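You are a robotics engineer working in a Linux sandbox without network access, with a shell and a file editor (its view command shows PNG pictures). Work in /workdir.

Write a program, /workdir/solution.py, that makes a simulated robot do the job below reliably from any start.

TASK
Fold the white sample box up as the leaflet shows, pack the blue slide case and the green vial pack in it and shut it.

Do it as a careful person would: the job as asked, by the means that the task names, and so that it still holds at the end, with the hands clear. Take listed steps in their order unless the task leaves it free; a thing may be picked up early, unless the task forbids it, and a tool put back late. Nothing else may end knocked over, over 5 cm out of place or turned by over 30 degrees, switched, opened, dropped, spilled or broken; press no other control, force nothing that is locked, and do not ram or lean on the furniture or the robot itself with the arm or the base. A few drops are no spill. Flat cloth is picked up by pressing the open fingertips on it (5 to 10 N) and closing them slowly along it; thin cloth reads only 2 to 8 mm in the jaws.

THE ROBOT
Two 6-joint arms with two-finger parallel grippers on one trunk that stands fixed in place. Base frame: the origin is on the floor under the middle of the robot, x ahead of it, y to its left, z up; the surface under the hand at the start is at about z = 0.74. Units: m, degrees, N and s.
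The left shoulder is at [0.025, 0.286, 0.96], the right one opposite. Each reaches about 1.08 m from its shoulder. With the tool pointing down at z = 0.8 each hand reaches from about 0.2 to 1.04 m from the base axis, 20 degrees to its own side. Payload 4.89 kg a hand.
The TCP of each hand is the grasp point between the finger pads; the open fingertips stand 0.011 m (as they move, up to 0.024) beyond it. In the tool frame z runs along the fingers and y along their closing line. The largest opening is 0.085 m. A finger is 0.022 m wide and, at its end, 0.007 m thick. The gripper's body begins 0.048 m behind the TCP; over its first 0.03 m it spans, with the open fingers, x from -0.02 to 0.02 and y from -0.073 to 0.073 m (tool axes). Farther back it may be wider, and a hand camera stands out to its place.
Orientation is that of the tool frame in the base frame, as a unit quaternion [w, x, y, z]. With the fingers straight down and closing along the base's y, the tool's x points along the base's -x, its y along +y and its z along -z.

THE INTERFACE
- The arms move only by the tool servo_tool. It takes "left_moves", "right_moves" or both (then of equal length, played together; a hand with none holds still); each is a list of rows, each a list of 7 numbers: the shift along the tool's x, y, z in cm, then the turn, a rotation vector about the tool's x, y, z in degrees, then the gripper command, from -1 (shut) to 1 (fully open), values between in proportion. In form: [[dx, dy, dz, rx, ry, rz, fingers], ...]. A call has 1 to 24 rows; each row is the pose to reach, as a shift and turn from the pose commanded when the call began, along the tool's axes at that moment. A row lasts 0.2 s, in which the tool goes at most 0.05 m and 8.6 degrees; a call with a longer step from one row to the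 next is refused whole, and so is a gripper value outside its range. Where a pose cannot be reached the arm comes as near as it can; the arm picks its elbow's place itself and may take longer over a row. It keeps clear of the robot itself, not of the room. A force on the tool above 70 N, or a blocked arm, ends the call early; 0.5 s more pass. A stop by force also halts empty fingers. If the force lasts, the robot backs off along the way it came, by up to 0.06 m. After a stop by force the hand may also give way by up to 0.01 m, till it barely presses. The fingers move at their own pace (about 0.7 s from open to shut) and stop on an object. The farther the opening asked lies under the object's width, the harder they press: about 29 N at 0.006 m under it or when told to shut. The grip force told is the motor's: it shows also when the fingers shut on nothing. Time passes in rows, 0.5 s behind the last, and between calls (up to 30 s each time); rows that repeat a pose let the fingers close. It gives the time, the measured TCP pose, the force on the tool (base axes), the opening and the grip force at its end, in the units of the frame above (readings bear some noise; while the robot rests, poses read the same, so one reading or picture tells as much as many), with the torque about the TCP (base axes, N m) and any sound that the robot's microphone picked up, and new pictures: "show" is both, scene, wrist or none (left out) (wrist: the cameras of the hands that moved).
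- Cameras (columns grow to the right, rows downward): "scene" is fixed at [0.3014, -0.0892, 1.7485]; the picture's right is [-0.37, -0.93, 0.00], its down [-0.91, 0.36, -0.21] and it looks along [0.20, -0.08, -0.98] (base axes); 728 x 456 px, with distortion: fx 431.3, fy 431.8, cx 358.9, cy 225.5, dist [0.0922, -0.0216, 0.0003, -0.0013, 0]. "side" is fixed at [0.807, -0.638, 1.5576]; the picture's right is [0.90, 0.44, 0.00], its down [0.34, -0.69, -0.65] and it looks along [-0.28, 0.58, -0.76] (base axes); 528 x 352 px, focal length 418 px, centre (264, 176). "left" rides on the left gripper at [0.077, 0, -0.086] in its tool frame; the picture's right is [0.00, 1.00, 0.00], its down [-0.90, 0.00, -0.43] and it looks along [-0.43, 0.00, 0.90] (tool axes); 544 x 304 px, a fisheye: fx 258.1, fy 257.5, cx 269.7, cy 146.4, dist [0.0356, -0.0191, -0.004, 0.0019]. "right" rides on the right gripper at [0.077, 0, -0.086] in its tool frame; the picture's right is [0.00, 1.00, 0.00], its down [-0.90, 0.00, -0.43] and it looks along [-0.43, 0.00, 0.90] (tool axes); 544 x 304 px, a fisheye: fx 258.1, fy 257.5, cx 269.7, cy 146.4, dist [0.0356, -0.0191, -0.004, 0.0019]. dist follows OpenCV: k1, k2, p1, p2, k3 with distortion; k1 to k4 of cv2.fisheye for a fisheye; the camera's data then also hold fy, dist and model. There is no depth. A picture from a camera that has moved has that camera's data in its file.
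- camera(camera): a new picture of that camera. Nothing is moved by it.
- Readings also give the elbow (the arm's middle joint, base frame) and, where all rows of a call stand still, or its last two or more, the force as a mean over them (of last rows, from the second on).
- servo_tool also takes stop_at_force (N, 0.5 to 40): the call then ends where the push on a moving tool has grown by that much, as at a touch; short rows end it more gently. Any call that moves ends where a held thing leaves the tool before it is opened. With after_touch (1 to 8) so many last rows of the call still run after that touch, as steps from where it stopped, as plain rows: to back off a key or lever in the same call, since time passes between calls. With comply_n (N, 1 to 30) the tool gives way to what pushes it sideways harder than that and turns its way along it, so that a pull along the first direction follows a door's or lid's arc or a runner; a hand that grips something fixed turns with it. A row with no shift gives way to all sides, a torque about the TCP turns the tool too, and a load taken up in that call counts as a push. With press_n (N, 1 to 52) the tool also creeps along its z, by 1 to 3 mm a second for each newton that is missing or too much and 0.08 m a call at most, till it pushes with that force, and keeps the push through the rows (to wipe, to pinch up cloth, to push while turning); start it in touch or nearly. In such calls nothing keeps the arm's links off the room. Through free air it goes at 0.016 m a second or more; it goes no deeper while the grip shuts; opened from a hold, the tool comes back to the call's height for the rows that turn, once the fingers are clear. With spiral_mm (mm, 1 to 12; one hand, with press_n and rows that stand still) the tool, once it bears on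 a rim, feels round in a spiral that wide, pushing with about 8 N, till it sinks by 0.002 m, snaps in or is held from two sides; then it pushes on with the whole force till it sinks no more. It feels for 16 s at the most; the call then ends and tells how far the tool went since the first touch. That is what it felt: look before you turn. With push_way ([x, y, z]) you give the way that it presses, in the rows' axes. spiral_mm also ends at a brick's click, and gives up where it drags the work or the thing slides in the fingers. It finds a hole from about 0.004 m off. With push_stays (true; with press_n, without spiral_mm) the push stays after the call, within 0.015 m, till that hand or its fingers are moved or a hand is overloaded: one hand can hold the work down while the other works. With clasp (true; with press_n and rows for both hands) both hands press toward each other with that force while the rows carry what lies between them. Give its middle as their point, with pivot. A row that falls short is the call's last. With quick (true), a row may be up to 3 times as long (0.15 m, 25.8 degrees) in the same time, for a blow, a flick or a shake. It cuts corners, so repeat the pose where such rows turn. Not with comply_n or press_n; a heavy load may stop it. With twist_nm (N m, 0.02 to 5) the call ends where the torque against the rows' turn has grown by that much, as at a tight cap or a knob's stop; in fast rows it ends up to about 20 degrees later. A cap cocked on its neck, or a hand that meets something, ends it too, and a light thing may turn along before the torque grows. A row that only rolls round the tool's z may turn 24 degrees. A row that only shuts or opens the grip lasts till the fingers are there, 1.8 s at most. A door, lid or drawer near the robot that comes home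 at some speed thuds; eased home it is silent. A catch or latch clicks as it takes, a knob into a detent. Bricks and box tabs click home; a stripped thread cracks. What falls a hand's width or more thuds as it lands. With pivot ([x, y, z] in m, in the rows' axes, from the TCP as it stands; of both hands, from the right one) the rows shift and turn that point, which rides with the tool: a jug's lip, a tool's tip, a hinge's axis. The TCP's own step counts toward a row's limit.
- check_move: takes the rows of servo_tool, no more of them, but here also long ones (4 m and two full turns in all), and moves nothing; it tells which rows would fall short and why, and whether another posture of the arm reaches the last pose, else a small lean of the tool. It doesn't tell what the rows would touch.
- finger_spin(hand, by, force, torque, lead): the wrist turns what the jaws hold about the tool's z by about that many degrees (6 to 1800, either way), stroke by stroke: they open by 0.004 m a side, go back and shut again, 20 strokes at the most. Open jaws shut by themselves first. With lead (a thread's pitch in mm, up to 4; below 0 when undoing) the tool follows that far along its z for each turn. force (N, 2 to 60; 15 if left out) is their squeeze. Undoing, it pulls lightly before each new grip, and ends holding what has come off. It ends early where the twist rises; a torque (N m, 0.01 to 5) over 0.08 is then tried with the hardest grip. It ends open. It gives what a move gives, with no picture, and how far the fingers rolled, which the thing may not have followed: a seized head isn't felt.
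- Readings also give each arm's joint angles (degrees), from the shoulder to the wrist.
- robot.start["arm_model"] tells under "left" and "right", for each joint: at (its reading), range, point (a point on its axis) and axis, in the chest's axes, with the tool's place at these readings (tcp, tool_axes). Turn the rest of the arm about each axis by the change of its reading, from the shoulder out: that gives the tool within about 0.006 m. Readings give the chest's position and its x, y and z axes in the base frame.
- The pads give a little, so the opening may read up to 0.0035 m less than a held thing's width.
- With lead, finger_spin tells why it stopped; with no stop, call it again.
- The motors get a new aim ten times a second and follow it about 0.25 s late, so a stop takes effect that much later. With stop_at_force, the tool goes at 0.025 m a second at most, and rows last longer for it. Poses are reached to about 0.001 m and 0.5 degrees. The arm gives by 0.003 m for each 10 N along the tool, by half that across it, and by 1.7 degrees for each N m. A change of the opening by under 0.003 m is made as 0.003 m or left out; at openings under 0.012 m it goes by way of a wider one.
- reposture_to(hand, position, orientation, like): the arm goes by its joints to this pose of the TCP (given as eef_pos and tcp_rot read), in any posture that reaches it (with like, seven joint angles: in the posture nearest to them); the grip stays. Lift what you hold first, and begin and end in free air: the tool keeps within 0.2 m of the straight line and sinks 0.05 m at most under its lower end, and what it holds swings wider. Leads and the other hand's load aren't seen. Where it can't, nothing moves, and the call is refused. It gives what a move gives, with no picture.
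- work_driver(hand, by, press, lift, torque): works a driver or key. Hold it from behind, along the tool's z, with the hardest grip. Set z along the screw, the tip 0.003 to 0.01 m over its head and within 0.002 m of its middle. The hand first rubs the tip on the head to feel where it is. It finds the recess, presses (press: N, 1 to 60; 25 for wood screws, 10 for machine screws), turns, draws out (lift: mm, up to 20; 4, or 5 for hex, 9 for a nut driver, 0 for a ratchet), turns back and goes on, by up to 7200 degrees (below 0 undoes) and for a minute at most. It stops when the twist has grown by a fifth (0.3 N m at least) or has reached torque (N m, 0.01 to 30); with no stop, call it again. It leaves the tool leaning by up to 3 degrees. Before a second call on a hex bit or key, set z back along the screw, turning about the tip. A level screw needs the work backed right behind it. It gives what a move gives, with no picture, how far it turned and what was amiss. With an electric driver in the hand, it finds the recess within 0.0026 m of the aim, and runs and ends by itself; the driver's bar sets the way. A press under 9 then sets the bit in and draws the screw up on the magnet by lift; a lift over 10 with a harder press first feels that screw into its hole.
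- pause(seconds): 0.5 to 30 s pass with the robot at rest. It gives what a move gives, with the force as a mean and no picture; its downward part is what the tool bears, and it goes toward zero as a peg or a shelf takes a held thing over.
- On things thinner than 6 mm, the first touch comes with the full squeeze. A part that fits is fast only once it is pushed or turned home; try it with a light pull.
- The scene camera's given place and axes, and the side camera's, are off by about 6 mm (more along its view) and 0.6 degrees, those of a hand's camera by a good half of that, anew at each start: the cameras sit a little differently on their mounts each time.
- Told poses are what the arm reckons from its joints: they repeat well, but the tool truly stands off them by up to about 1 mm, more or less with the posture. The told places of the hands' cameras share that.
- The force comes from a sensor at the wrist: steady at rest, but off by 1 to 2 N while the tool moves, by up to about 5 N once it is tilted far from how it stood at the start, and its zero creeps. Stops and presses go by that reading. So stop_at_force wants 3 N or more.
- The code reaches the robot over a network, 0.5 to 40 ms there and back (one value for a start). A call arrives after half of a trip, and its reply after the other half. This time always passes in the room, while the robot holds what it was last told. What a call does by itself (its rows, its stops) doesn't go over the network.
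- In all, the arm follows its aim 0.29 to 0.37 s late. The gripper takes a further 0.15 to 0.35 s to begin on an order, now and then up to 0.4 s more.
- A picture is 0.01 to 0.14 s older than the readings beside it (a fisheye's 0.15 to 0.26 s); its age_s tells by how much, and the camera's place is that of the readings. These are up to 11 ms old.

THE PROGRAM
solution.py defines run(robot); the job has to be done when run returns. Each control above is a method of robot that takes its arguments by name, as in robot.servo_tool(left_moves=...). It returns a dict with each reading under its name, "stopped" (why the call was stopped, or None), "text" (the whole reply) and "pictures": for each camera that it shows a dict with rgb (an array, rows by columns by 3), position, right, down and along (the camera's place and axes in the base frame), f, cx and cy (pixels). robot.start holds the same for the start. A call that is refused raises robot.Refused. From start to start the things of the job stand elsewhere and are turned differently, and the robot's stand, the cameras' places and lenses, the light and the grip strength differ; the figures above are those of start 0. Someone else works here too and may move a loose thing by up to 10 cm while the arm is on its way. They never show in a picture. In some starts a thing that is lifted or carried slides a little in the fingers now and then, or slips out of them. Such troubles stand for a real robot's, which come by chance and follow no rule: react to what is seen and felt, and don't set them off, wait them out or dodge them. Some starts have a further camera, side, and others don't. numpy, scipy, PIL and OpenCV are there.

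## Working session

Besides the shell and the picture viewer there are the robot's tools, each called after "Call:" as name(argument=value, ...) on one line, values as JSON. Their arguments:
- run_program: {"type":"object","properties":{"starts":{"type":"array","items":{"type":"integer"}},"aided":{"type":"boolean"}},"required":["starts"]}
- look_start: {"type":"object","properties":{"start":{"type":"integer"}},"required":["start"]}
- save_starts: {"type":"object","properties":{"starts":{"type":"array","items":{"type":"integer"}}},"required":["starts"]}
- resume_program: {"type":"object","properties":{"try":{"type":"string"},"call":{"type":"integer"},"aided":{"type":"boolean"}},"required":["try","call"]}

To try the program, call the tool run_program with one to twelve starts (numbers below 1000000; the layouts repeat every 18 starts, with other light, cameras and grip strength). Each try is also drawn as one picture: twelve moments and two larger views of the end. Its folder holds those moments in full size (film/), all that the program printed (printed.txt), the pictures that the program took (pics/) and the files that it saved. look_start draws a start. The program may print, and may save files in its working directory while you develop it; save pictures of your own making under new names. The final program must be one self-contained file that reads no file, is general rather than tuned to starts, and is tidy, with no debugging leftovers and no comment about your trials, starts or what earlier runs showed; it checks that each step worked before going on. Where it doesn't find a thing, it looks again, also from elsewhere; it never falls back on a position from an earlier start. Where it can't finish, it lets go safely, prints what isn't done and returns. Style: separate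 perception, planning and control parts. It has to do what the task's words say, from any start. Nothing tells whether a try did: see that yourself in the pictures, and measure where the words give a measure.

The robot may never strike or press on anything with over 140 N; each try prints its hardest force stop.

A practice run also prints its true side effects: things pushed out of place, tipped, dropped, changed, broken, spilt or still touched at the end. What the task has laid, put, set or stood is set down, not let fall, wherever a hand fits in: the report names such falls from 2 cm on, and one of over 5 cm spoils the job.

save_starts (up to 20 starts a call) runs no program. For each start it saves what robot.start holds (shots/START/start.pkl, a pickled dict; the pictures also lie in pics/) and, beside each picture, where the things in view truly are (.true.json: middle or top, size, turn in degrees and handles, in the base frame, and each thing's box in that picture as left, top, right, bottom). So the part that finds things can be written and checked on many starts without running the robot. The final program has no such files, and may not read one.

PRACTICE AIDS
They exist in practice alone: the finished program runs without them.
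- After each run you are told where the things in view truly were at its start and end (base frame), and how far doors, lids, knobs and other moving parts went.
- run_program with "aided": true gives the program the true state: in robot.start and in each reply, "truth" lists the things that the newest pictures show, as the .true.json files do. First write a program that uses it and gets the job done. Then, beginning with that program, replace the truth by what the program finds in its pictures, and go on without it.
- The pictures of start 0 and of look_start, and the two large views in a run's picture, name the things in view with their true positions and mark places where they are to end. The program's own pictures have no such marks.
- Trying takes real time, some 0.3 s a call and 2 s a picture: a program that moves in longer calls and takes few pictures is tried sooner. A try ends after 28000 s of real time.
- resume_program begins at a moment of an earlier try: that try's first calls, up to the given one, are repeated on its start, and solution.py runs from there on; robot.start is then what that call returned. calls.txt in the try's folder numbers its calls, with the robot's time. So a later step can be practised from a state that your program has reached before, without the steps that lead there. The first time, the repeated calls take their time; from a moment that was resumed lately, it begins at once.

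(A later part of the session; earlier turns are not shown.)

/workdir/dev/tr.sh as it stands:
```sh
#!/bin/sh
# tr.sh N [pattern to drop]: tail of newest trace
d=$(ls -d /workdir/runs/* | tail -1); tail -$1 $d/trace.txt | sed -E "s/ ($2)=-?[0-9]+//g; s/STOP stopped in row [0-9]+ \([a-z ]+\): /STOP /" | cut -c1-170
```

```bash
cd /workdir && dev/tr.sh 100 "Lbe|Rbe|Lfe|Rfe|Ls|Rs|fw|wt|iw" | cut -c1-140
```

```text
== 8 pack the slide case and the vial pack
c1 527s l [-9.6, 0.3, 190.2] F[0.5, -0.3, -0.7] w0 bw=43 Lw=90 Rw=89 flap=49
  box left share 0.62 err [-0.6, 0.0],0.0 at 535,25,-85 bw 41/42.8
  blue left None true [469.0, 290.0, 0.0] 173.0 tilt 0
  green left None true [399.0, -381.0, 0.0] 46.0 tilt 0
c3 532s l [-503.9, -95.5, 251.2] F[0.7, -0.3, -0.6] w0 r [534.2, -177.3, 249.5] F[-0.6, -0.3, 0.3] w0 Rw=89 flap=49
  box scene share 0.79  at 536,25,-86 bw 42/
  blue scene at 470,293,0,171 true [469.0, 290.0, 0.0] 173.0 tilt 0
c5 535s l [-271.1, -43.8, 200.4] F[1.3, 0.6, -0.6] w65 bw=43 Rw=89 flap=49
c6 537s l [-271.9, -43.7, 75.8] F[1.0, 0.1, -0.9] w65 bw=43 Lw=90 Rw=89 flap=49
  blue left at 469,290,0,173 true [469.0, 290.0, 0.0] 173.0 tilt 0
c8 538s l [-269.4, -44.8, 24.8] F[0.7, 0.1, -1.0] w65 bw=43 Lw=90 Rw=89 flap=49
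c9 540s l [-269.5, -45.0, 13.7] F[0.3, -0.1, 0.3] w65 bw=43 Lw=90 Rw=89 flap=49
c10 542s l [-269.5, -44.9, 7.9] F[0.5, -0.3, 0.5] w39 bw=43 Lw=90 Rw=89 flap=49
c11 544s l [-187.1, -30.2, 36.7] F[-0.2, 0.2, -1.1] w39 bw=43 Lw=90 Rw=89 flap=49
c12 545s l [-187.9, -29.7, 72.1] F[0.6, -0.4, -1.8] w39 bw=43 Lw=90 Rw=89 flap=49
c13 548s l [1.5, -34.1, 72.3] F[0.4, 0.3, -1.4] w39 bw=43 Lw=90 Rw=89 flap=49
  blue left at 501,22,64,95 true [501.0, 21.0, 64.0] 95.0 tilt 0
c15 549s l [2.7, -33.5, 72.0] F[0.3, 0.5, -1.2] w39 bw=43 Lw=90 Rw=89 flap=49
c16 552s l [2.3, -34.3, 17.8] F[0.3, 0.5, -0.7] w39 bw=43 Lw=90 Rw=89 flap=49
c17 554s l [2.8, -33.7, 10.6] F[1.1, -0.5, 0.6] w39 bw=43 Lw=90 Rw=89 flap=49 STOP the force on the tool changed
c18 556s l [2.8, -33.8, 12.2] F[1.5, -0.6, -0.3] w45 bw=43 Lw=90 Rw=89 flap=49
c19 557s l [2.8, -34.0, 92.1] F[1.1, 0.7, -1.7] w45 bw=43 Lw=90 Rw=89 flap=49
c20 561s l [-10.2, 0.7, 190.0] F[1.5, -0.0, -0.6] w0 bw=43 Lw=90 Rw=89 flap=49
  box left share 0.70 err [-0.7, -0.5],-0.0 at 535,25,-86 bw 41/42.8
  blue left at 502,20,3,94 true [502.0, 20.0, 3.0] 95.0 tilt 0
  green left None true [399.0, -381.0, 0.0] 46.0 tilt 0
c22 566s l [-503.5, -95.7, 250.2] F[1.7, -0.4, -1.1] w0 r [534.0, -177.7, 249.3] F[-0.3, -0.3, 0.4] w0 Rw=89 flap=49
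  box scene share 0.85  at 536,25,-86 bw 42/
  green scene at 400,-380,0,47 true [399.0, -381.0, 0.0] 46.0 tilt 0
c24 569s r [394.3, -167.9, 199.2] F[-0.6, -0.3, 0.4] w76 bw=43 Lw=90 Rw=89 flap=49
c25 571s r [394.6, -167.4, 74.9] F[-0.6, -0.7, 0.3] w76 bw=43 Lw=90 Rw=89 flap=49
  green right at 400,-381,0,46 true [399.0, -381.0, 0.0] 46.0 tilt 0
c27 572s r [396.0, -167.4, 24.2] F[-0.3, -0.6, 1.1] w76 bw=43 Lw=90 Rw=89 flap=49
c28 574s r [396.3, -167.1, 12.9] F[-0.0, -0.4, 0.7] w76 bw=43 Lw=90 Rw=89 flap=49
c29 576s r [396.3, -167.2, 5.3] F[-0.2, -0.2, 1.1] w49 bw=43 Lw=90 Rw=89 flap=49
c30 579s r [0.7, -172.2, 35.7] F[-0.1, -0.5, 0.3] w49 bw=43 Lw=90 Rw=89 flap=49
c31 580s r [0.4, -169.7, 71.3] F[-0.4, -0.2, -0.3] w49 bw=43 Lw=90 Rw=89 flap=49
c32 582s r [1.9, 26.1, 70.7] F[-0.5, -0.4, 0.3] w49 bw=43 Lw=90 Rw=89 flap=49
  green right at 562,31,63,95 true [561.0, 27.0, 66.0] 95.0 tilt 0
c34 583s r [6.4, 26.2, 69.5] F[-0.7, -0.4, 0.2] w49 bw=43 Lw=90 Rw=89 flap=49
c35 586s r [7.2, 26.2, 17.2] F[-0.2, -0.7, 0.5] w49 bw=43 Lw=90 Rw=89 flap=49
c36 589s r [7.0, 26.3, 7.8] F[-0.4, -0.9, 1.2] w49 bw=43 Lw=90 Rw=89 flap=49 STOP the force on the tool change
c37 591s r [7.0, 26.4, 10.2] F[-0.3, -0.5, 0.9] w56 bw=43 Lw=90 Rw=89 flap=49
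c38 592s r [7.2, 25.9, 90.5] F[-0.7, -0.4, 0.6] w56 bw=43 Lw=90 Rw=89 flap=49
c39 594s r [0.0, 0.7, 199.7] F[-0.1, -0.5, 0.1] w0 bw=43 Lw=90 Rw=89 flap=49
c40 598s r [532.0, -178.9, 249.1] F[-0.7, -0.4, 0.7] w0 Rw=89 flap=49
c41 602s l [-9.8, -0.2, 191.0] F[0.1, -0.3, -0.8] w0 bw=43 Lw=90 Rw=89 flap=49
  box left share 0.66 err [-0.6, 0.5],-0.1 at 536,25,-86 bw 41/42.8
  blue left at 500,20,3,95 true [500.0, 20.0, 3.0] 95.0 tilt 0
  green left at 561,22,3,95 true [561.0, 21.0, 3.0] 95.0 tilt 0
== 9 shut the lid
c43 604s l [-9.5, -0.2, 190.9] F[0.2, -0.1, -0.5] w0 bw=43 Lw=90 Rw=89 flap=49
  box left share 0.67 err [-0.8, -0.5],0.1 at 535,25,-85 bw 41/42.8
c45 608s l [-80.6, -0.4, 39.5] F[1.8, -1.3, 1.8] w85 bw=42 Lw=90 Rw=89 flap=49
c46 612s r [302.1, -0.3, 94.7] F[-0.7, -2.5, 0.0] w62 bw=42 Lw=90 Rw=89 flap=49
c47 614s r [196.5, -0.4, 68.9] F[-0.3, -2.2, -0.4] w62 bw=46 Lw=90 Rw=89 flap=49
c48 615s r [168.3, -0.7, 64.3] F[-0.3, -1.9, -0.5] w62 bw=54 lid=2 Lw=90 Rw=89 flap=49
c49 616s r [132.8, -0.5, 72.0] F[0.0, -1.9, -0.1] w62 bw=69 lid=2 Lw=90 Rw=89 flap=49
c50 618s r [89.8, -0.7, 78.2] F[0.3, -2.1, -1.0] w62 bw=90 lid=4 Lw=90 Rw=89 flap=49
c51 619s r [70.1, -0.4, 74.3] F[1.4, -2.2, -0.2] w62 bw=91 lid=20 Lw=90 Rw=89 flap=49
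c52 620s r [59.5, 0.2, 68.4] F[2.0, -2.3, 0.1] w62 bw=91 lid=34 Lw=90 Rw=89 flap=49
c53 622s r [54.7, -0.2, 63.0] F[1.8, -1.4, 0.4] w67 bw=91 lid=44 Lw=90 Rw=89 flap=49
c54 623s r [51.5, -0.0, 57.4] F[1.6, -1.0, 1.0] w67 bw=91 lid=55 Lw=90 Rw=89 flap=49
c55 624s r [48.9, -0.5, 51.5] F[0.6, -2.0, 1.6] w67 bw=91 lid=66 Lw=90 Rw=89 flap=49
c56 625s l [-111.7, 0.2, 72.6] F[0.8, -0.5, -1.7] w0 bw=91 lid=66 Lw=90 Rw=89 flap=49
c57 629s l [-71.4, -0.2, 55.8] F[-2.2, -0.6, 0.1] w0 bw=91 lid=63 Lw=90 Rw=89 flap=100
c58 630s r [48.0, 0.2, 46.1] F[1.9, -1.4, 3.4] w71 bw=91 lid=71 Lw=90 Rw=89 flap=103
c59 631s r [47.1, -0.3, 44.3] F[2.2, -1.2, 5.6] w69 bw=91 lid=76 Lw=90 Rw=89 flap=102
c60 633s l [-38.3, -0.4, 76.2] F[0.7, -0.9, -0.8] w0 bw=89 lid=80 Lw=90 Rw=89 flap=96
c61 636s l [-38.7, -0.0, 51.5] F[-0.4, -0.4, 1.0] w0 bw=87 lid=92 Lw=90 Rw=88 flap=87
c63 640s r [63.0, -0.2, 59.5] F[-0.7, -1.7, -0.1] w83 bw=87 lid=92 Lw=89 Rw=88 flap=87
c64 642s r [118.2, -0.1, 104.5] F[-0.6, -1.4, -0.2] w83 bw=87 lid=92 Lw=89 Rw=88 flap=87
c65 643s l [-38.6, -0.6, 111.5] F[1.1, -0.6, -1.0] w0 bw=87 lid=92 Lw=89 Rw=88 flap=87
c66 647s r [532.7, -178.2, 250.6] F[-0.6, -0.4, 0.4] w0 bw=87 lid=92 Lw=89 Rw=88 flap=87
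c67 650s l [-10.1, 0.0, 190.0] F[0.7, -0.1, -1.4] w0 bw=87 lid=92 Lw=89 Rw=88 flap=87
  box left share 0.72 err [-0.1, 1.0],0.1 at 536,28,-85 
c69 654s l [-501.9, -91.7, 251.1] F[1.9, -0.5, -0.6] w0 r [534.8, -182.5, 250.2] F[-0.6, -0.2, 0.3] w0 
```

```bash
cd /workdir && wc -l src/*.py dev/overlay.py && cat src/a_geometry.py && cat mk.sh
```

```text
  149 src/a_geometry.py
  281 src/b_perception.py
  161 src/c_planning.py
  153 src/d_control.py
  479 src/e_job.py
  100 dev/overlay.py
 1323 total
"""Folds the white sample box, packs the slide case and the vial pack in it and shuts it.

Lengths are in mm, angles in degrees, forces in N. In the box's own frame u points from the
middle of the base toward the lid, v to the left of that and z up from the table.
"""
from contextlib import suppress
from dataclasses import dataclass

import cv2
import numpy as np
from scipy.optimize import least_squares
from scipy.spatial.transform import Rotation

# ----------------------------------------------------------------------------- geometry

UP = np.array([0., 0., 1.])
TABLE = 740.
CARD = 3.
REST_SHARE = .57    # of the angle that a crease was held at


class Failed(Exception):
    """A step did not work."""


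def cos_sin(angle):
    return np.array([np.cos(np.radians(angle)), np.sin(np.radians(angle))])


def heading(angle):
    return np.array([*cos_sin(angle), 0.])


def turned(axis, angle):
    return cv2.Rodrigues(np.radians(np.asarray(axis, float) * angle))[0]


def wrapped(angle, period=360):
    return (angle + period / 2) % period - period / 2


@dataclass
class Frame:
    """Where a thing lies: its middle, its direction and the height of its underside."""
    x: float
    y: float
    yaw: float
    z: float = TABLE

    @property
    def origin(self):
        return np.array([self.x, self.y, self.z])

    @property
    def axes(self):
        return turned(UP, self.yaw)

    def world(self, points):
        return self.origin + np.asarray(points, float) @ self.axes.T

    def local(self, points):
        return (np.asarray(points, float) - self.origin) @ self.axes

    def pose(self, point, axes, opening=0.):
        return self.world(point), self.axes @ axes, opening

    def moved(self, u, v, turn=0., rise=0.):
        x, y, z = self.world((u, v, rise))
        return Frame(x, y, self.yaw + turn, z)

    def is_near(self, other, distance, turn, period=360):
        return np.hypot(self.x - other.x, self.y - other.y) < distance and abs(wrapped(self.yaw - other.yaw, period)) < turn


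def prism(outline, height):
    """The lower and the upper ring of corners of a flat convex solid."""
    return np.array([[(*corner, z) for corner in outline] for z in (0., height)])


def strip(near, near_half, far, far_half):
    return [(near, -near_half), (far, -far_half), (far, far_half), (near, near_half)]


def blank_panels():
    """The die cut: for each panel its parent, a point of its crease, its way out and its outline."""
    panels = {
        'base': (None, (0, 0), 0, strip(-71.8, 81.4, 71.6, 81.4)),
        'front wall': ('base', (-71.8, 0), 180, strip(-71.8, 82.5, -119.8, 82.5)),
        'wall top': ('front wall', (-119.8, 0), 180, strip(-119.8, 79, -126.3, 79)),
        'inner wall': ('wall top', (-126.3, 0), 180, strip(-126.3, 78.5, -173, 76)),
        'back wall': ('base', (71.6, 0), 0, strip(71.6, 80, 119.5, 80)),
        'lid': ('back wall', (119.5, 0), 0, strip(119.5, 77.1, 252.6, 77.1)),
        'flap': ('lid', (252.6, 0), 0, strip(252.6, 70.5, 292.5, 60.5)),
    }
    left_half = {
        'side': ('base', (0, 81.4), 90, [(-68.3, 81.4), (68.1, 81.4), (68.1, 130), (-68.3, 130)]),
        'front ear': ('side', (-68.3, 0), 180, [(-68.3, 84), (-68.3, 128.3), (-108, 128.3), (-128, 118), (-128, 84)]),
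        'back ear': ('side', (68.1, 0), 0, [(68.1, 84), (68.1, 128.3), (104, 128.3), (124, 117.5), (124, 84)]),
        'wing': ('lid', (0, 77.1), 90, [(126, 77.1), (133, 92), (150, 105), (171, 117), (231, 117), (246, 77.1)]),
        'tab': ('inner wall', (-173, 0), 180, [(-173, 28), (-173, 62), (-175.8, 62), (-175.8, 28)]),
    }
    for side, sign in SIDES.items():
        for name, (parent, (u, v), out, outline) in left_half.items():
            parent = f'{side} {parent}' if parent in left_half else parent
            panels[f'{side} {name}'] = (parent, (u, sign * v), sign * out, [(a, sign * b) for a, b in outline])
    return panels


SIDES = {'left': 1, 'right': -1}
PANELS = blank_panels()
BLANK_MIDDLE = (58, 0, 0)


def box_solids(folds):
    """The panels in the box's frame, with the creases at the given angles."""
    solids, places = {}, {None: (np.eye(3), np.zeros(3))}
    for name, (parent, crease, out, outline) in PANELS.items():
        axes, shift = places[parent]
        crease, fold = np.array([*crease, CARD / 2]), turned(heading(out - 90), folds.get(name, 0))
        axes, shift = places[name] = axes @ fold, shift + axes @ (crease - fold @ crease)
        solids[name] = shift + prism(outline, CARD) @ axes.T
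    return solids


def corners_of(solids):
    return np.vstack([corners.reshape(-1, 3) for corners in solids.values()])


def footprint(solids, frame):
    """The corners of the solids, seen from above."""
    return frame.world(corners_of(solids))[:, :2]


@dataclass(frozen=True)
class Item:
    name: str
    colour: str
    length: float
    width: float
    height: float
    packed_v: float

    @property
    def solids(self):
        return {self.name: prism(strip(-self.length / 2, self.width / 2, self.length / 2, self.width / 2), self.height)}


ITEMS = (Item('blue slide case', 'blue', 89, 39, 18, -34), Item('green vial pack', 'green', 100, 50, 18, 26))

#!/bin/sh
# mk.sh "python settings" : development build;  mk.sh final : final build
cd /workdir; cat src/a_*.py src/b_*.py src/c_*.py src/d_*.py src/e_*.py > solution.py
if [ "$1" != final ]; then
printf '\nVERBOSE=True; RESUME=None; FIRST=0; LAST=None; SAVE=True; WRAP=[]\n%s\n' "$1" >> solution.py; cat dev/overlay.py >> solution.py; fi
python3 -m py_compile solution.py
```

```bash
cd /workdir && cat src/b_perception.py
```

```text
# ----------------------------------------------------------------------------- perception

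TONES = {'card': (3., 0., -2.), 'blue': (0., -3., 3.), 'green': (-3., 6., -3.)}


def pixels_of(picture, rays):
    """Pixel coordinates of rays that are given in the camera's own axes."""
    x, y, z = np.moveaxis(rays, -1, 0)
    dist = picture.get('dist')
    if picture.get('model') == 'fisheye':
        radius = np.maximum(np.hypot(x, y), 1e-9)
        angle = np.minimum(np.arctan2(radius, z), 1.4)
        scale = angle * np.polyval([*dist[::-1], 1], angle ** 2) / radius
        a, b = x * scale, y * scale
    else:
        a, b = np.clip([x / np.maximum(z, 1e-9), y / np.maximum(z, 1e-9)], -1.2, 1.2)
        if dist is not None:
            k1, k2, p1, p2, k3 = dist
            r2 = a * a + b * b
            scale = np.polyval([k3, k2, k1, 1], r2)
            a, b = (a * scale + 2 * p1 * a * b + p2 * (r2 + 2 * a * a),
                    b * scale + 2 * p2 * a * b + p1 * (r2 + 2 * b * b))
    columns = picture['cx'] + picture['f'] * a
    rows = picture['cy'] + picture.get('fy', picture['f']) * b
    return columns.astype(np.float32), rows.astype(np.float32)


class View:
    """A picture redrawn as a map of a level plane; columns run along x, rows along y.

    A mount is a camera's error: a shift and a rotation vector, both in its own axes.
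    """

    def __init__(self, name, picture, mount, middle, half, cell):
        self.name, self.cell, self.level = name, cell, middle[2]
        axes = np.column_stack([picture['right'], picture['down'], picture['along']])
        self.eye = np.asarray(picture['position']) * 1000 + axes @ mount[:3]
        self.axes = axes @ turned(mount[3:], 1)
        self.corner = np.asarray(middle[:2], float) - half
        steps = np.arange(0, 2 * half, cell)
        self.x, self.y = np.meshgrid(self.corner[0] + steps, self.corner[1] + steps)
        rays = (np.dstack([self.x, self.y, np.full_like(self.x, self.level)]) - self.eye) @ self.axes
        self.rgb = cv2.remap(picture['rgb'].astype(np.float32), *pixels_of(picture, rays), cv2.INTER_LINEAR)
        self.seen = cv2.erode((self.rgb.max(-1) > 45).astype(np.uint8), np.ones((3, 3))) > 0

    def tone(self, colour):
        """How much each cell looks like card, or like the blue or the green item."""
        tone = self.rgb @ np.float32(TONES[colour])
        usual = np.median(self.rgb[self.seen], 0) if self.seen.any() else np.ones(3)
        return (tone - usual @ TONES[colour]) / usual.mean()

    def project(self, points, mount=np.zeros(6)):
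        """Where points in space appear on the map."""
        rays = ((points - self.eye) @ self.axes - mount[:3]) @ turned(mount[3:], 1) @ self.axes.T
        return self.eye[:2] + rays[..., :2] * (self.level - self.eye[2]) / rays[..., 2:]

    def sample(self, image, places):
        cells = ((places - self.corner) / self.cell).astype(np.float32).reshape(len(places), -1, 2)
        return cv2.remap(image.astype(np.float32), cells, None, cv2.INTER_LINEAR).reshape(places.shape[:-1])

    def silhouette(self, solids, frame, mount=np.zeros(6)):
        mask = np.zeros(self.x.shape, np.uint8)
        for corners in solids.values():
            cells = (self.project(frame.world(corners.reshape(-1, 3)), mount) - self.corner) / self.cell
            cv2.fillConvexPoly(mask, cv2.convexHull(np.round(cells * 16).astype(np.int32)), 1, shift=4)
        return mask

    def outline(self, solids, frame, mount):
        """Points of the solids' edges that lie on their silhouette.

        Returns them as mixes of the solids' corners, their places on the map and their outward normals.
        """
        flat = self.project(frame.world(corners_of(solids)), mount)
        pick = np.eye(len(flat))
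        mixes, normals, first = [], [], 0
        for corners in solids.values():
            rings = first + np.arange(corners.size // 3).reshape(2, -1)
            first += rings.size
            for ring, other in (rings, rings[::-1]):
                for start, end, opposite in zip(np.roll(ring, 1), ring, other):
                    along = flat[end] - flat[start]
                    normal = np.array([along[1], -along[0]]) / max(np.linalg.norm(along), 1e-9)
                    normal *= np.sign(normal @ (flat[end] - flat[ring].mean(0)))
                    count = int(min(np.linalg.norm(along), 300) / 6)
                    if normal @ (flat[end] - flat[opposite]) >= 0:
                        mixes += [pick[start] + (pick[end] - pick[start]) * (k + .5) / count for k in range(count)]
                        normals += [normal] * count
        mixes, normals = np.array(mixes), np.array(normals)
        places = self.project(frame.world(mixes @ corners_of(solids)), mount)
        outside = places[:, None] + normals[:, None] * (self.cell * 2 + np.array([0., 2., 4.]))[:, None]
        free = self.sample(self.silhouette(solids, frame, mount), outside).max(1) < .1
        return mixes[free], places[free], normals[free]

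    def edges(self, image, places, normals, reach):
        """For each place, the distance along its normal to the best step down in the image, and its height."""
        span = 3
        offsets = np.arange(-reach - span * self.cell, reach + (span + .5) * self.cell, self.cell)
        lines = places[:, None] + normals[:, None] * offsets[:, None]
        kernel = np.array([[.5, .8, 1, 0, -1, -.8, -.5]]) / 2.3
        steps = cv2.filter2D(self.sample(image, lines), -1, kernel)[:, span:-span]
        steps *= cv2.erode(self.sample(self.seen, lines), np.ones((1, 2 * span + 1)))[:, span:-span] > .99
        best = np.argmax(steps[:, 1:-1], 1) + 1
        before, peak, after = (steps[np.arange(len(best)), best + k] for k in (-1, 0, 1))
        shift = np.clip((after - before) / np.maximum(2 * (2 * peak - before - after), 1e-6), -1, 1)
        return offsets[span + best] + shift * self.cell, peak * (peak >= np.maximum(before, after))


@dataclass
class Fit:
    """A model laid on pictures; share is the part of its visible outline that met an edge."""
    frame: Frame
    folds: dict
    mounts: dict
    share: float = 0.


def fit_outline(views, model, colour, frame, reaches, folds=None, loose=(), calibrate=False):
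    """Lays the outline of model(folds) on the edges in the views.

    The frame is adjusted, the loose creases' angles too and, to calibrate, the cameras' mounts.
    """
    names, folds = sorted({view.name for view in views}), folds or {}
    images = [view.tone(colour) for view in views]
    spread = np.array([4.] * len(loose) + [4, 4, 4, .4, .4, .4] * len(names) * calibrate)

    def unpack(values):
        bends, errors = np.split(values[3:], [len(loose)])
        mounts = errors.reshape(-1, 6) if calibrate else np.zeros((len(names), 6))
        bent = {panel: folds.get(panel, 0) + bend for panel, bend in zip(loose, bends)}
        return Fit(Frame(*values[:3], frame.z), {**folds, **bent}, dict(zip(names, mounts)))

    def misses(values):
        fit = unpack(values)
        corners = fit.frame.world(corners_of(model(fit.folds)))
        return np.concatenate([np.sum((view.project(mixes @ corners, fit.mounts[view.name]) - edges) * normals, 1) / view.cell
                               for view, mixes, edges, normals in matches] + [values[3:] / spread])

    values = np.concatenate([[frame.x, frame.y, frame.yaw], spread * 0])
    for reach in reaches:
        fit, matches, visible = unpack(values), [], 0
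        for view, image in zip(views, images):
            mixes, places, normals = view.outline(model(fit.folds), fit.frame, fit.mounts[view.name])
            if len(mixes):
                offsets, heights = view.edges(image, places, normals, max(reach, 2 * view.cell))
                good = heights > .15
                visible += np.sum(view.sample(view.seen, places) > .99)
                matches.append((view, mixes[good], (places + normals * offsets[:, None])[good], normals[good]))
        count = sum(len(match[1]) for match in matches)
        if count < 12:
            return fit
        values = least_squares(misses, values, loss='cauchy', f_scale=max(reach / 4 / views[0].cell, .7), x_scale='jac', max_nfev=25).x
    fit = unpack(values)
    fit.share = np.sum(np.abs(misses(values)[:count]) < 1.5) / max(visible, 20)
    return fit


def read_folds(view, frame, folds, loose):
    """The folds, with the loose creases at the angles whose silhouettes agree best with the view."""
    card = (2 * card_map(view) - 1) * view.seen * view.cell ** 2

    def agreement(panel, angle):
        return np.sum(view.silhouette(box_solids({**folds, panel: angle}), frame) * card) - 2 * abs(angle - folds.get(panel, 0))

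    for panel in loose:
        folds = {**folds, panel: max([folds.get(panel, 0), *range(0, 95, 5)], key=lambda angle: agreement(panel, angle))}
    return folds


def search_outline(view, solids, image, yaws, z=TABLE):
    """The frame in which the solids' silhouette best covers what is high in the image, and a score up to 1."""
    best, near = (-1., None), (view.x.mean(), view.y.mean())
    ring = np.ones((2 * int(12 / view.cell) + 1,) * 2)
    for yaw in yaws:
        mask = view.silhouette(solids, Frame(near[0], near[1], yaw, z))
        rim = cv2.dilate(mask, ring) - mask
        column, row, width, height = cv2.boundingRect(rim)
        template = (mask / mask.sum() - rim / rim.sum())[row:row + height, column:column + width]
        scores = cv2.matchTemplate(image.astype(np.float32), template.astype(np.float32), cv2.TM_CCORR)
        _, score, _, (found_column, found_row) = cv2.minMaxLoc(scores)
        if score > best[0]:
            shift = np.array([found_column - column, found_row - row]) * view.cell
            best = score, Frame(near[0] + shift[0], near[1] + shift[1], yaw, z)
    return best[1], best[0]


def card_map(view):
    """0 on the bare table, 1 on white card."""
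    middle = view.seen & (np.abs(view.x - 550) < 300) & (np.abs(view.y) < 480)
    if not middle.any():
        return np.zeros(view.x.shape)
    tone = view.tone('card')
    table, card = np.percentile(tone[middle], [35, 96])
    return np.clip((tone - table) / max(card - table, .3) * 1.6 - .15, 0, 1) * view.seen


def item_map(view, item):
    """0 on the table and on card, 1 on the item with its label filled in."""
    strong = np.clip(view.tone(item.colour) * 2.5 - .5, 0, 1) * view.seen
    size = 2 * int(16 / view.cell) + 1
    return cv2.morphologyEx(cv2.blur(strong, (3, 3)), cv2.MORPH_CLOSE, cv2.getStructuringElement(cv2.MORPH_ELLIPSE, (size, size)))


def blank_area(view, blank):
    return cv2.dilate(view.silhouette(box_solids({}), blank), np.ones((9, 9))) > 0


def table_near_edge(view, blank):
    """The x of the long edge that crosses the map between the robot and the blank."""
    smooth = cv2.GaussianBlur(view.rgb, (0, 0), 1.)
    change = np.linalg.norm(np.roll(smooth, 2, 1) - np.roll(smooth, -2, 1), axis=2)
    change[blank_area(view, blank) | (np.abs(view.y) > 450)] = np.nan
    strength, x = np.nanpercentile(change, 35, axis=0), view.x[0]
    middle = blank.world(BLANK_MIDDLE)[0]
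    plain = np.median(strength[np.abs(x - middle) < 100])
    edges = x[(strength > 2.5 * plain) & (x < middle - 100) & (x > 150)]
    return edges.max() if len(edges) else footprint(box_solids({}), blank)[:, 0].min()


def leaflet_near_edge(view, blank):
    """The smallest x of the large white board that stands behind the blank."""
    white = (card_map(view) > .6) & ~blank_area(view, blank) & (view.x > blank.x) & (np.abs(view.y) < 480)
    white = cv2.morphologyEx(white.astype(np.uint8), cv2.MORPH_CLOSE, np.ones((3, 3)))
    _, _, blobs, _ = cv2.connectedComponentsWithStats(cv2.morphologyEx(white, cv2.MORPH_OPEN, np.ones((3, 3))))
    boards = [view.x[0, left] for left, _, width, _, area in blobs[1:]
              if area * view.cell ** 2 > 6000 and view.x[0, left + width - 1] > 750]
    return min(boards, default=footprint(box_solids({}), blank)[:, 0].max() + 80)


class Eyes:
    """Takes pictures and finds the things in them. A shot is a camera's name with one of its pictures."""

    def __init__(self, robot):
        self.robot = robot
        self.mounts = {name: np.zeros(6) for name in ('scene', 'left', 'right')}

    def take(self, camera):
        return camera, self.robot.camera(camera=camera)['pictures'][camera]

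    def view(self, shot, middle=(550, 0, TABLE), half=720, cell=4):
        return View(*shot, self.mounts[shot[0]], middle, half, cell)

    def close_view(self, shot, middle, half):
        return self.view(shot, middle, half, 2 if shot[0] == 'scene' else 1)

    def free_depth(self, shot, blank):
        """How far the free surface goes toward the robot and away from it."""
        view = self.view(shot)
        return table_near_edge(view, blank), leaflet_near_edge(view, blank)

    def search_box(self, shot, folds, loose):
        """The fit of the box wherever it is, or None."""
        view = self.view(shot)
        frame, score = search_outline(view, box_solids(folds), card_map(view), range(-180, 180, 5))
        return self.find_box(shot, frame, folds, loose) if score > .4 else None

    def find_box(self, shot, guess, folds, loose):
        """The fit of the box, given about where it is and how it is folded, or None."""
        middle = guess.world(BLANK_MIDDLE)
        folds = read_folds(self.view(shot, middle, 320, 2), guess, folds, loose)
        fit = fit_outline([self.close_view(shot, middle, 320)], box_solids, 'card', guess, (16, 8, 3), folds, loose)
        return fit if fit.share > .6 else None

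    def find_item(self, item, shot, near=None, z=TABLE):
        """The frame of an item that lies flat at that height, anywhere or near a frame, or None."""
        top = z + item.height
        view = self.view(shot, (near.x, near.y, top), 200, 2) if near else self.view(shot, (550, 0, top))
        frame, score = search_outline(view, item.solids, item_map(view, item), range(0, 180, 10), z)
        if score < .5:
            return None
        fit = fit_outline([self.close_view(shot, (frame.x, frame.y, top), 150)], lambda _: item.solids, item.colour, frame, (10, 5, 3))
        return fit.frame if fit.share > .45 else None

    def calibrate(self, shots, blank):
        """Finds the flat blank and the cameras' mounting errors together; returns its frame or None."""
        views = [self.close_view(shot, blank.world(BLANK_MIDDLE), 320) for shot in shots]
        fit = fit_outline(views, box_solids, 'card', blank, (30, 16, 8, 4, 3), calibrate=True)
        if fit.share < .7:
            return None
        self.mounts = {name: mount + fit.mounts.get(name, 0) for name, mount in self.mounts.items()}
        return fit.frame
```

```bash
cd /workdir && cat src/c_planning.py && cat src/d_control.py
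```

```text
# ----------------------------------------------------------------------------- planning

WORK_YAW = -90.
WORK_Y = 10.
GRIP_HEIGHT = 8.    # of the fingertips above a held item's underside

# How a hand holds the box down: the hand, its u, the way it leans, how far, and its force.
PIN_FROM_BACK = ('right', 25, 0, 35, 38)
PIN_FROM_FRONT = ('left', -25, 180, 35, 25)
PIN_ON_LID = ('left', 145, 180, 25, 38)


def tool(camera, lean=0., toward=None):
    """Tool axes with the fingers down and the camera toward a heading; the top leans that way or another."""
    x = heading(camera)
    upright = np.column_stack([x, np.cross(-UP, x), -UP])
    return turned(np.cross(UP, heading(camera if toward is None else toward)), lean) @ upright


def wrist_heading(direction):
    """Of a direction and its opposite, the one that puts the camera on the robot's side of the hand."""
    return 180 + wrapped(direction - 180, 180)


def nearer_hand(frame):
    return 'left' if frame.y > 0 else 'right'


def hull(points):
    return cv2.convexHull(np.float32(points)[:, :2].copy())


def clearance(item, frame, areas):
    rim = [(u * item.length / 2, v * item.width / 2, 0) for u in (-1, 0, 1) for v in (-1, 1)]
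    return min(-cv2.pointPolygonTest(area, (x, y), True) for area in areas for x, y, _ in frame.world(rim))


class Room:
    """The free part of the table, between its near edge and the leaflet, and the place to fold the blank in it."""

    def __init__(self, near, far, blank, items):
        things = [footprint(box_solids({}), blank)] + [footprint(item.solids, frame) for item, frame in items.items()]
        self.near, self.far = min(near, np.vstack(things)[:, 0].min()), far
        nearest, farthest = self.near + 165, far - 230
        self.place = Frame(np.clip(540, nearest, farthest) if nearest < farthest else (nearest + farthest) / 2, WORK_Y, WORK_YAW)

    def is_in_place(self, blank):
        return abs(blank.x - self.place.x) < 18 and blank.is_near(self.place, 35, 5)

    def path(self, blank):
        """The frames that the blank goes through to its place, keeping off the leaflet."""
        start, end = blank.world(BLANK_MIDDLE), self.place.world(BLANK_MIDDLE)
        turn = wrapped(self.place.yaw - blank.yaw)
        path = []
        for part in np.linspace(0, 1, 25):
            x, y, _ = start + (end - start) * part
            frame = Frame(x, y, blank.yaw + turn * part).moved(-BLANK_MIDDLE[0], 0)
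            frame.x -= max(0, footprint(box_solids({}), frame)[:, 0].max() - self.far + 30) * min(1, part * 12)
            path.append(frame)
        return path

    @staticmethod
    def needed_areas(path):
        """Convex areas that the blank and the fingers sweep along a path, and that the hands need at its end."""
        swept = [hull(frame.world(np.vstack([corners_of(box_solids({})), *prism(strip(-55, 165, 55, 165), 0)]))) for frame in path]
        around = (strip(-225, 90, -140, 155), strip(-140, 155, 260, 155), strip(260, 155, 330, 60), strip(330, 45, 480, 45))
        return swept + [hull(path[-1].world(prism(outline, 0)[0])) for outline in around]

    def parking_place(self, item, items, areas):
        """The nearest spot where the item is out of the way and can be picked up again."""
        frame = items[item]
        others = [hull(footprint(other.solids, at)) for other, at in items.items() if other != item]
        spots = [Frame(x, y, frame.yaw) for x in np.arange(max(self.near + 80, 360), self.far - 90, 15)
                 for y in np.arange(200, 441, 15) * np.sign(frame.y)]
        spots.sort(key=lambda spot: np.linalg.norm(spot.origin - frame.origin))
        return max(spots, key=lambda spot: min(clearance(item, spot, areas), clearance(item, spot, others or areas) - 10, 30))


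def clamp_stroke(path):
    """How to carry the blank by its side edges: the left hand's side, the cameras' heading and the part of the path within the wrists' range."""
    def within_range(camera):
        inside = [abs(wrapped(frame.yaw + camera - 180)) <= 120 for frame in path]
        return path[:(inside + [False]).index(False)]

    camera = max((-90, 90), key=lambda camera: len(within_range(camera)))
    stroke = within_range(camera)
    return (1 if cos_sin(stroke[len(stroke) // 2].yaw)[0] > 0 else -1), camera, stroke


def way_into_box(box, start):
    """Low points that lead from a place on the table round the raised lid to the side of the tray."""
    u, v, _ = box.local(start.origin)
    if u < 0:
        return [box.world(np.array([u, v, 0]) * min(1, 190 / np.hypot(u, v)))]
    side = np.copysign(170, v)
    return [box.world(point) for point in ((u, np.copysign(max(abs(v), 170), v), 0), (0, side, 0))]


def lies_inside(item, frame, box):
    u, v, _ = box.local(frame.world(corners_of(item.solids))).T
    return -66 < u.min() and u.max() < 69 and np.abs(v).max() < 75


class Crease:
    """Poses of the shut fingers in the plane across a crease, given by their leading corner.

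    r runs outward from the crease and z up from the table. A lean tips the hand outward.
    """

    def __init__(self, box, point, out, length, camera):
        self.box, self.length, self.axes = box, length, tool(camera)
        self.point, self.out = np.array([*point, 0.]), heading(out)

    def at(self, r, z, lean=0., opening=0.):
        tilt = turned(np.cross(UP, self.out), lean)
        return self.box.pose(self.point + self.out * r + UP * z + FINGER_HALF * tilt @ self.out, tilt @ self.axes, opening)

    def behind(self, angle, radius, drop=0., lean=0.):
        """The corner on the back of the panel when that is folded to the angle."""
        c, s = cos_sin(angle)
        return self.at(radius * c + CARD / 2 * s, CARD / 2 * (1 - c) + radius * s - drop, lean)

    def place_of(self, tip):
        offset = self.box.local(tip) - self.point
        return offset @ self.out - FINGER_HALF, offset[2]

    def along(self, force, angle):
        c, s = cos_sin(angle)
        return force @ self.box.axes @ (self.out * c + UP * s)


def ear_pose(box, end, side, angle, z=14., gap=0.):
    """The shut fingers behind an ear; end is -1 for the front and 1 for the back."""
    c, s = cos_sin(angle)
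    along, normal = np.array([end * c, -side * s, 0]), np.array([end * s, side * c, 0])
    thickness = FINGER_HALF * abs(c) + 16 * abs(s)
    return box.pose(np.array([end * 68.3, side * 82.5, z]) + along * 40 + normal * (CARD / 2 + thickness + gap), tool(-90))


def straddle(box, first, second, v=0.):
    """The open hand with its two fingertips' inner edges at these (u, z) points."""
    first, second = np.array(first, float), np.array(second, float)
    (u, z), (du, dz) = (first + second) / 2, second - first
    lean = np.degrees(np.arctan2(dz, abs(du)))
    return box.pose((u, v, z), tool(-90, lean, 180 if du > 0 else 0), np.hypot(du, dz))


def behind_lid(wall, lid, radius, flap=None):
    """(r, z) from the back wall's crease of a point on the outside of the lid, or of its flap."""
    point, angle = np.array([0, CARD / 2]) + 47.9 * cos_sin(wall), wall + lid
    if flap is not None:
        point, angle = point + 133.1 * cos_sin(angle), angle + flap
    return point + radius * cos_sin(angle) + CARD / 2 * cos_sin(angle - 90)


def on_lid(slope, radius=55):
    """(u, z) of a point on top of the lid when the back wall stands and the lid is open by that slope."""
    r, z = behind_lid(90, 90 - slope, radius)
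    return 71.3 + r, z


# ----------------------------------------------------------------------------- control

FINGER_HALF = 11.
WIDE = 85.


class Slipped(Failed):
    """What a hand carried has left it."""


def finger_reach(opening):
    """How far the fingertips stand beyond the tool's centre point."""
    return np.sqrt(57.15 ** 2 - (opening / 2 - 5.5) ** 2) - 33.2


class Hands:
    """Moves the arms. A pose is (point between the fingertips, tool axes, opening)."""

    def __init__(self, robot):
        self.robot, self.reading = robot, robot.start
        self.aim = {hand: self.tcp(hand) for hand in SIDES}
        self.opening = {hand: min(WIDE, self.width(hand)) for hand in SIDES}
        self.zero = {hand: np.zeros(3) for hand in SIDES}
        self.adrift = set()

    def tcp(self, hand):
        w, x, y, z = self.reading[f'{hand}_tcp_rot']
        return np.array(self.reading[f'{hand}_eef_pos']) * 1000, Rotation.from_quat([x, y, z, w]).as_matrix()

    def tip(self, hand):
        point, axes = self.tcp(hand)
        return point + axes[:, 2] * finger_reach(self.opening[hand])

    def pose(self, hand):
        point, axes = self.aim[hand]
        return point + axes[:, 2] * finger_reach(self.opening[hand]), axes, self.opening[hand]

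    def width(self, hand):
        return self.reading[f'{hand}_width'] * 1000

    def force(self, hand):
        return np.array(self.reading[f'{hand}_contact_force']) - self.zero[hand]

    def tare(self, hand):
        self.zero[hand] = self.zero[hand] + self.force(hand)

    def heard(self, sound):
        return self.reading['text'].partition('heard')[2].count(sound)

    def wait(self, seconds):
        self.reading = self.robot.pause(seconds=seconds)

    def between(self, hand, poses, step, turn):
        """The poses, with more between them so that none is farther than a step from the last."""
        path = [self.pose(hand)]
        for point, axes, opening in poses:
            legs = [(point, axes)]
            first, last = (np.degrees(np.arctan2(a[1, 0], a[0, 0])) % 360 for a in (path[-1][1], axes))
            if abs(last - first) > 120:
                legs.insert(0, ((path[-1][0] + point) / 2, tool((first + last) / 2)))
            for end, end_axes in legs:
                start, start_axes, _ = path[-1]
                spin = Rotation.from_matrix(start_axes.T @ end_axes).as_rotvec(degrees=True)
                count = int(np.ceil(max(np.linalg.norm(end - start) / step, np.linalg.norm(spin) / turn, .01) - 1e-6))
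                path += [(start + (end - start) * k / count, start_axes @ turned(spin, k / count), opening)
                         for k in range(1, count + 1)]
        return path[1:]

    def rows(self, hand, path):
        start, start_axes = self.aim[hand]
        rows = []
        for point, axes, opening in path:
            point = point - axes[:, 2] * finger_reach(opening)
            spin = Rotation.from_matrix(start_axes.T @ axes).as_rotvec(degrees=True)
            rows.append([float(value) for value in (*(point - start) @ start_axes / 10, *spin, 2 * opening / WIDE - 1)])
            self.aim[hand], self.opening[hand] = (point, axes), opening
        return rows

    def play(self, paths, **options):
        """Runs the paths together. Returns why they were stopped, or None."""
        count = max(map(len, paths.values()))
        for first in range(0, count, 24):
            moves = {f'{hand}_moves': self.rows(hand, (path + path[-1:] * count)[first:min(first + 24, count)])
                     for hand, path in paths.items()}
            self.reading = self.robot.servo_tool(**moves, **options)
            stopped = self.reading['stopped']
            for hand in paths:
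                gap = np.linalg.norm(self.tcp(hand)[0] - self.aim[hand][0])
                if gap > 22 and not (stopped or options or hand in self.adrift):
                    stopped = f'the {hand} hand fell short'
                if stopped or 'press_n' in options or gap > 22:
                    self.aim[hand] = self.tcp(hand)
                    self.adrift.add(hand)
                elif np.linalg.norm(self.force(hand)) < 2.5 and (hand in self.adrift or gap > 2):
                    self.aim[hand] = self.tcp(hand)
                    self.adrift.discard(hand)
            if stopped:
                return stopped
        return None

    def go(self, hand, *poses, step=35., turn=8., rest=0, **options):
        path = self.between(hand, poses, step, turn)
        stopped = self.play({hand: path + path[-1:] * rest}, **options)
        if stopped:
            raise (Slipped if 'held thing' in stopped else Failed)(stopped)

    def go_on(self, hand, *poses, **options):
        """Like go, for open fingers between which card comes and goes."""
        for pose in poses:
            for _ in range(4):
                try:
                    self.go(hand, pose, **options)
                    break
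                except Slipped:
                    continue

    def go_both(self, poses, step=35., **options):
        stopped = self.play({hand: self.between(hand, path, step, 8.) for hand, path in poses.items()}, **options)
        if stopped:
            raise Failed(stopped)

    def feel(self, hand, pose, newtons, step=1.2):
        """Goes slowly toward the pose; tells whether something was met."""
        return bool(self.play({hand: self.between(hand, [pose], step, 8.)}, stop_at_force=newtons))

    def lift(self, hand, rise):
        """Goes straight up into free air, from a press too."""
        point, axes, opening = self.pose(hand)
        self.go_on(hand, (point + UP * rise, axes, opening), rest=1)
        self.aim[hand] = self.tcp(hand)
        self.adrift.discard(hand)

    def back_out(self, hand):
        """Lets go of what the fingers pinch, and draws them back the way they point."""
        self.aim[hand] = self.tcp(hand)
        if 2 < self.width(hand) and self.opening[hand] < self.width(hand) - 2:
            self.grip(hand, min(self.width(hand) + 12, WIDE))
        point, axes, opening = self.pose(hand)
        self.go_on(hand, (point - axes[:, 2] * np.clip(TABLE + 150 - point[2], 1, 100), axes, opening))
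        self.lift(hand, 10)

    def grip(self, hand, opening):
        """Changes the opening while the wrist stays where it is."""
        point, axes = self.aim[hand]
        self.go_on(hand, (point + axes[:, 2] * finger_reach(opening), axes, opening), rest=3)

    def press(self, hand, newtons, *poses, stays=True, **options):
        """Presses straight down, on the spot or all along the poses."""
        way = [float(value) for value in -UP @ self.aim[hand][1]]
        self.go(hand, *poses or [self.pose(hand)], rest=0 if poses else 4,
                press_n=newtons, push_way=way, push_stays=stays, **options)
```

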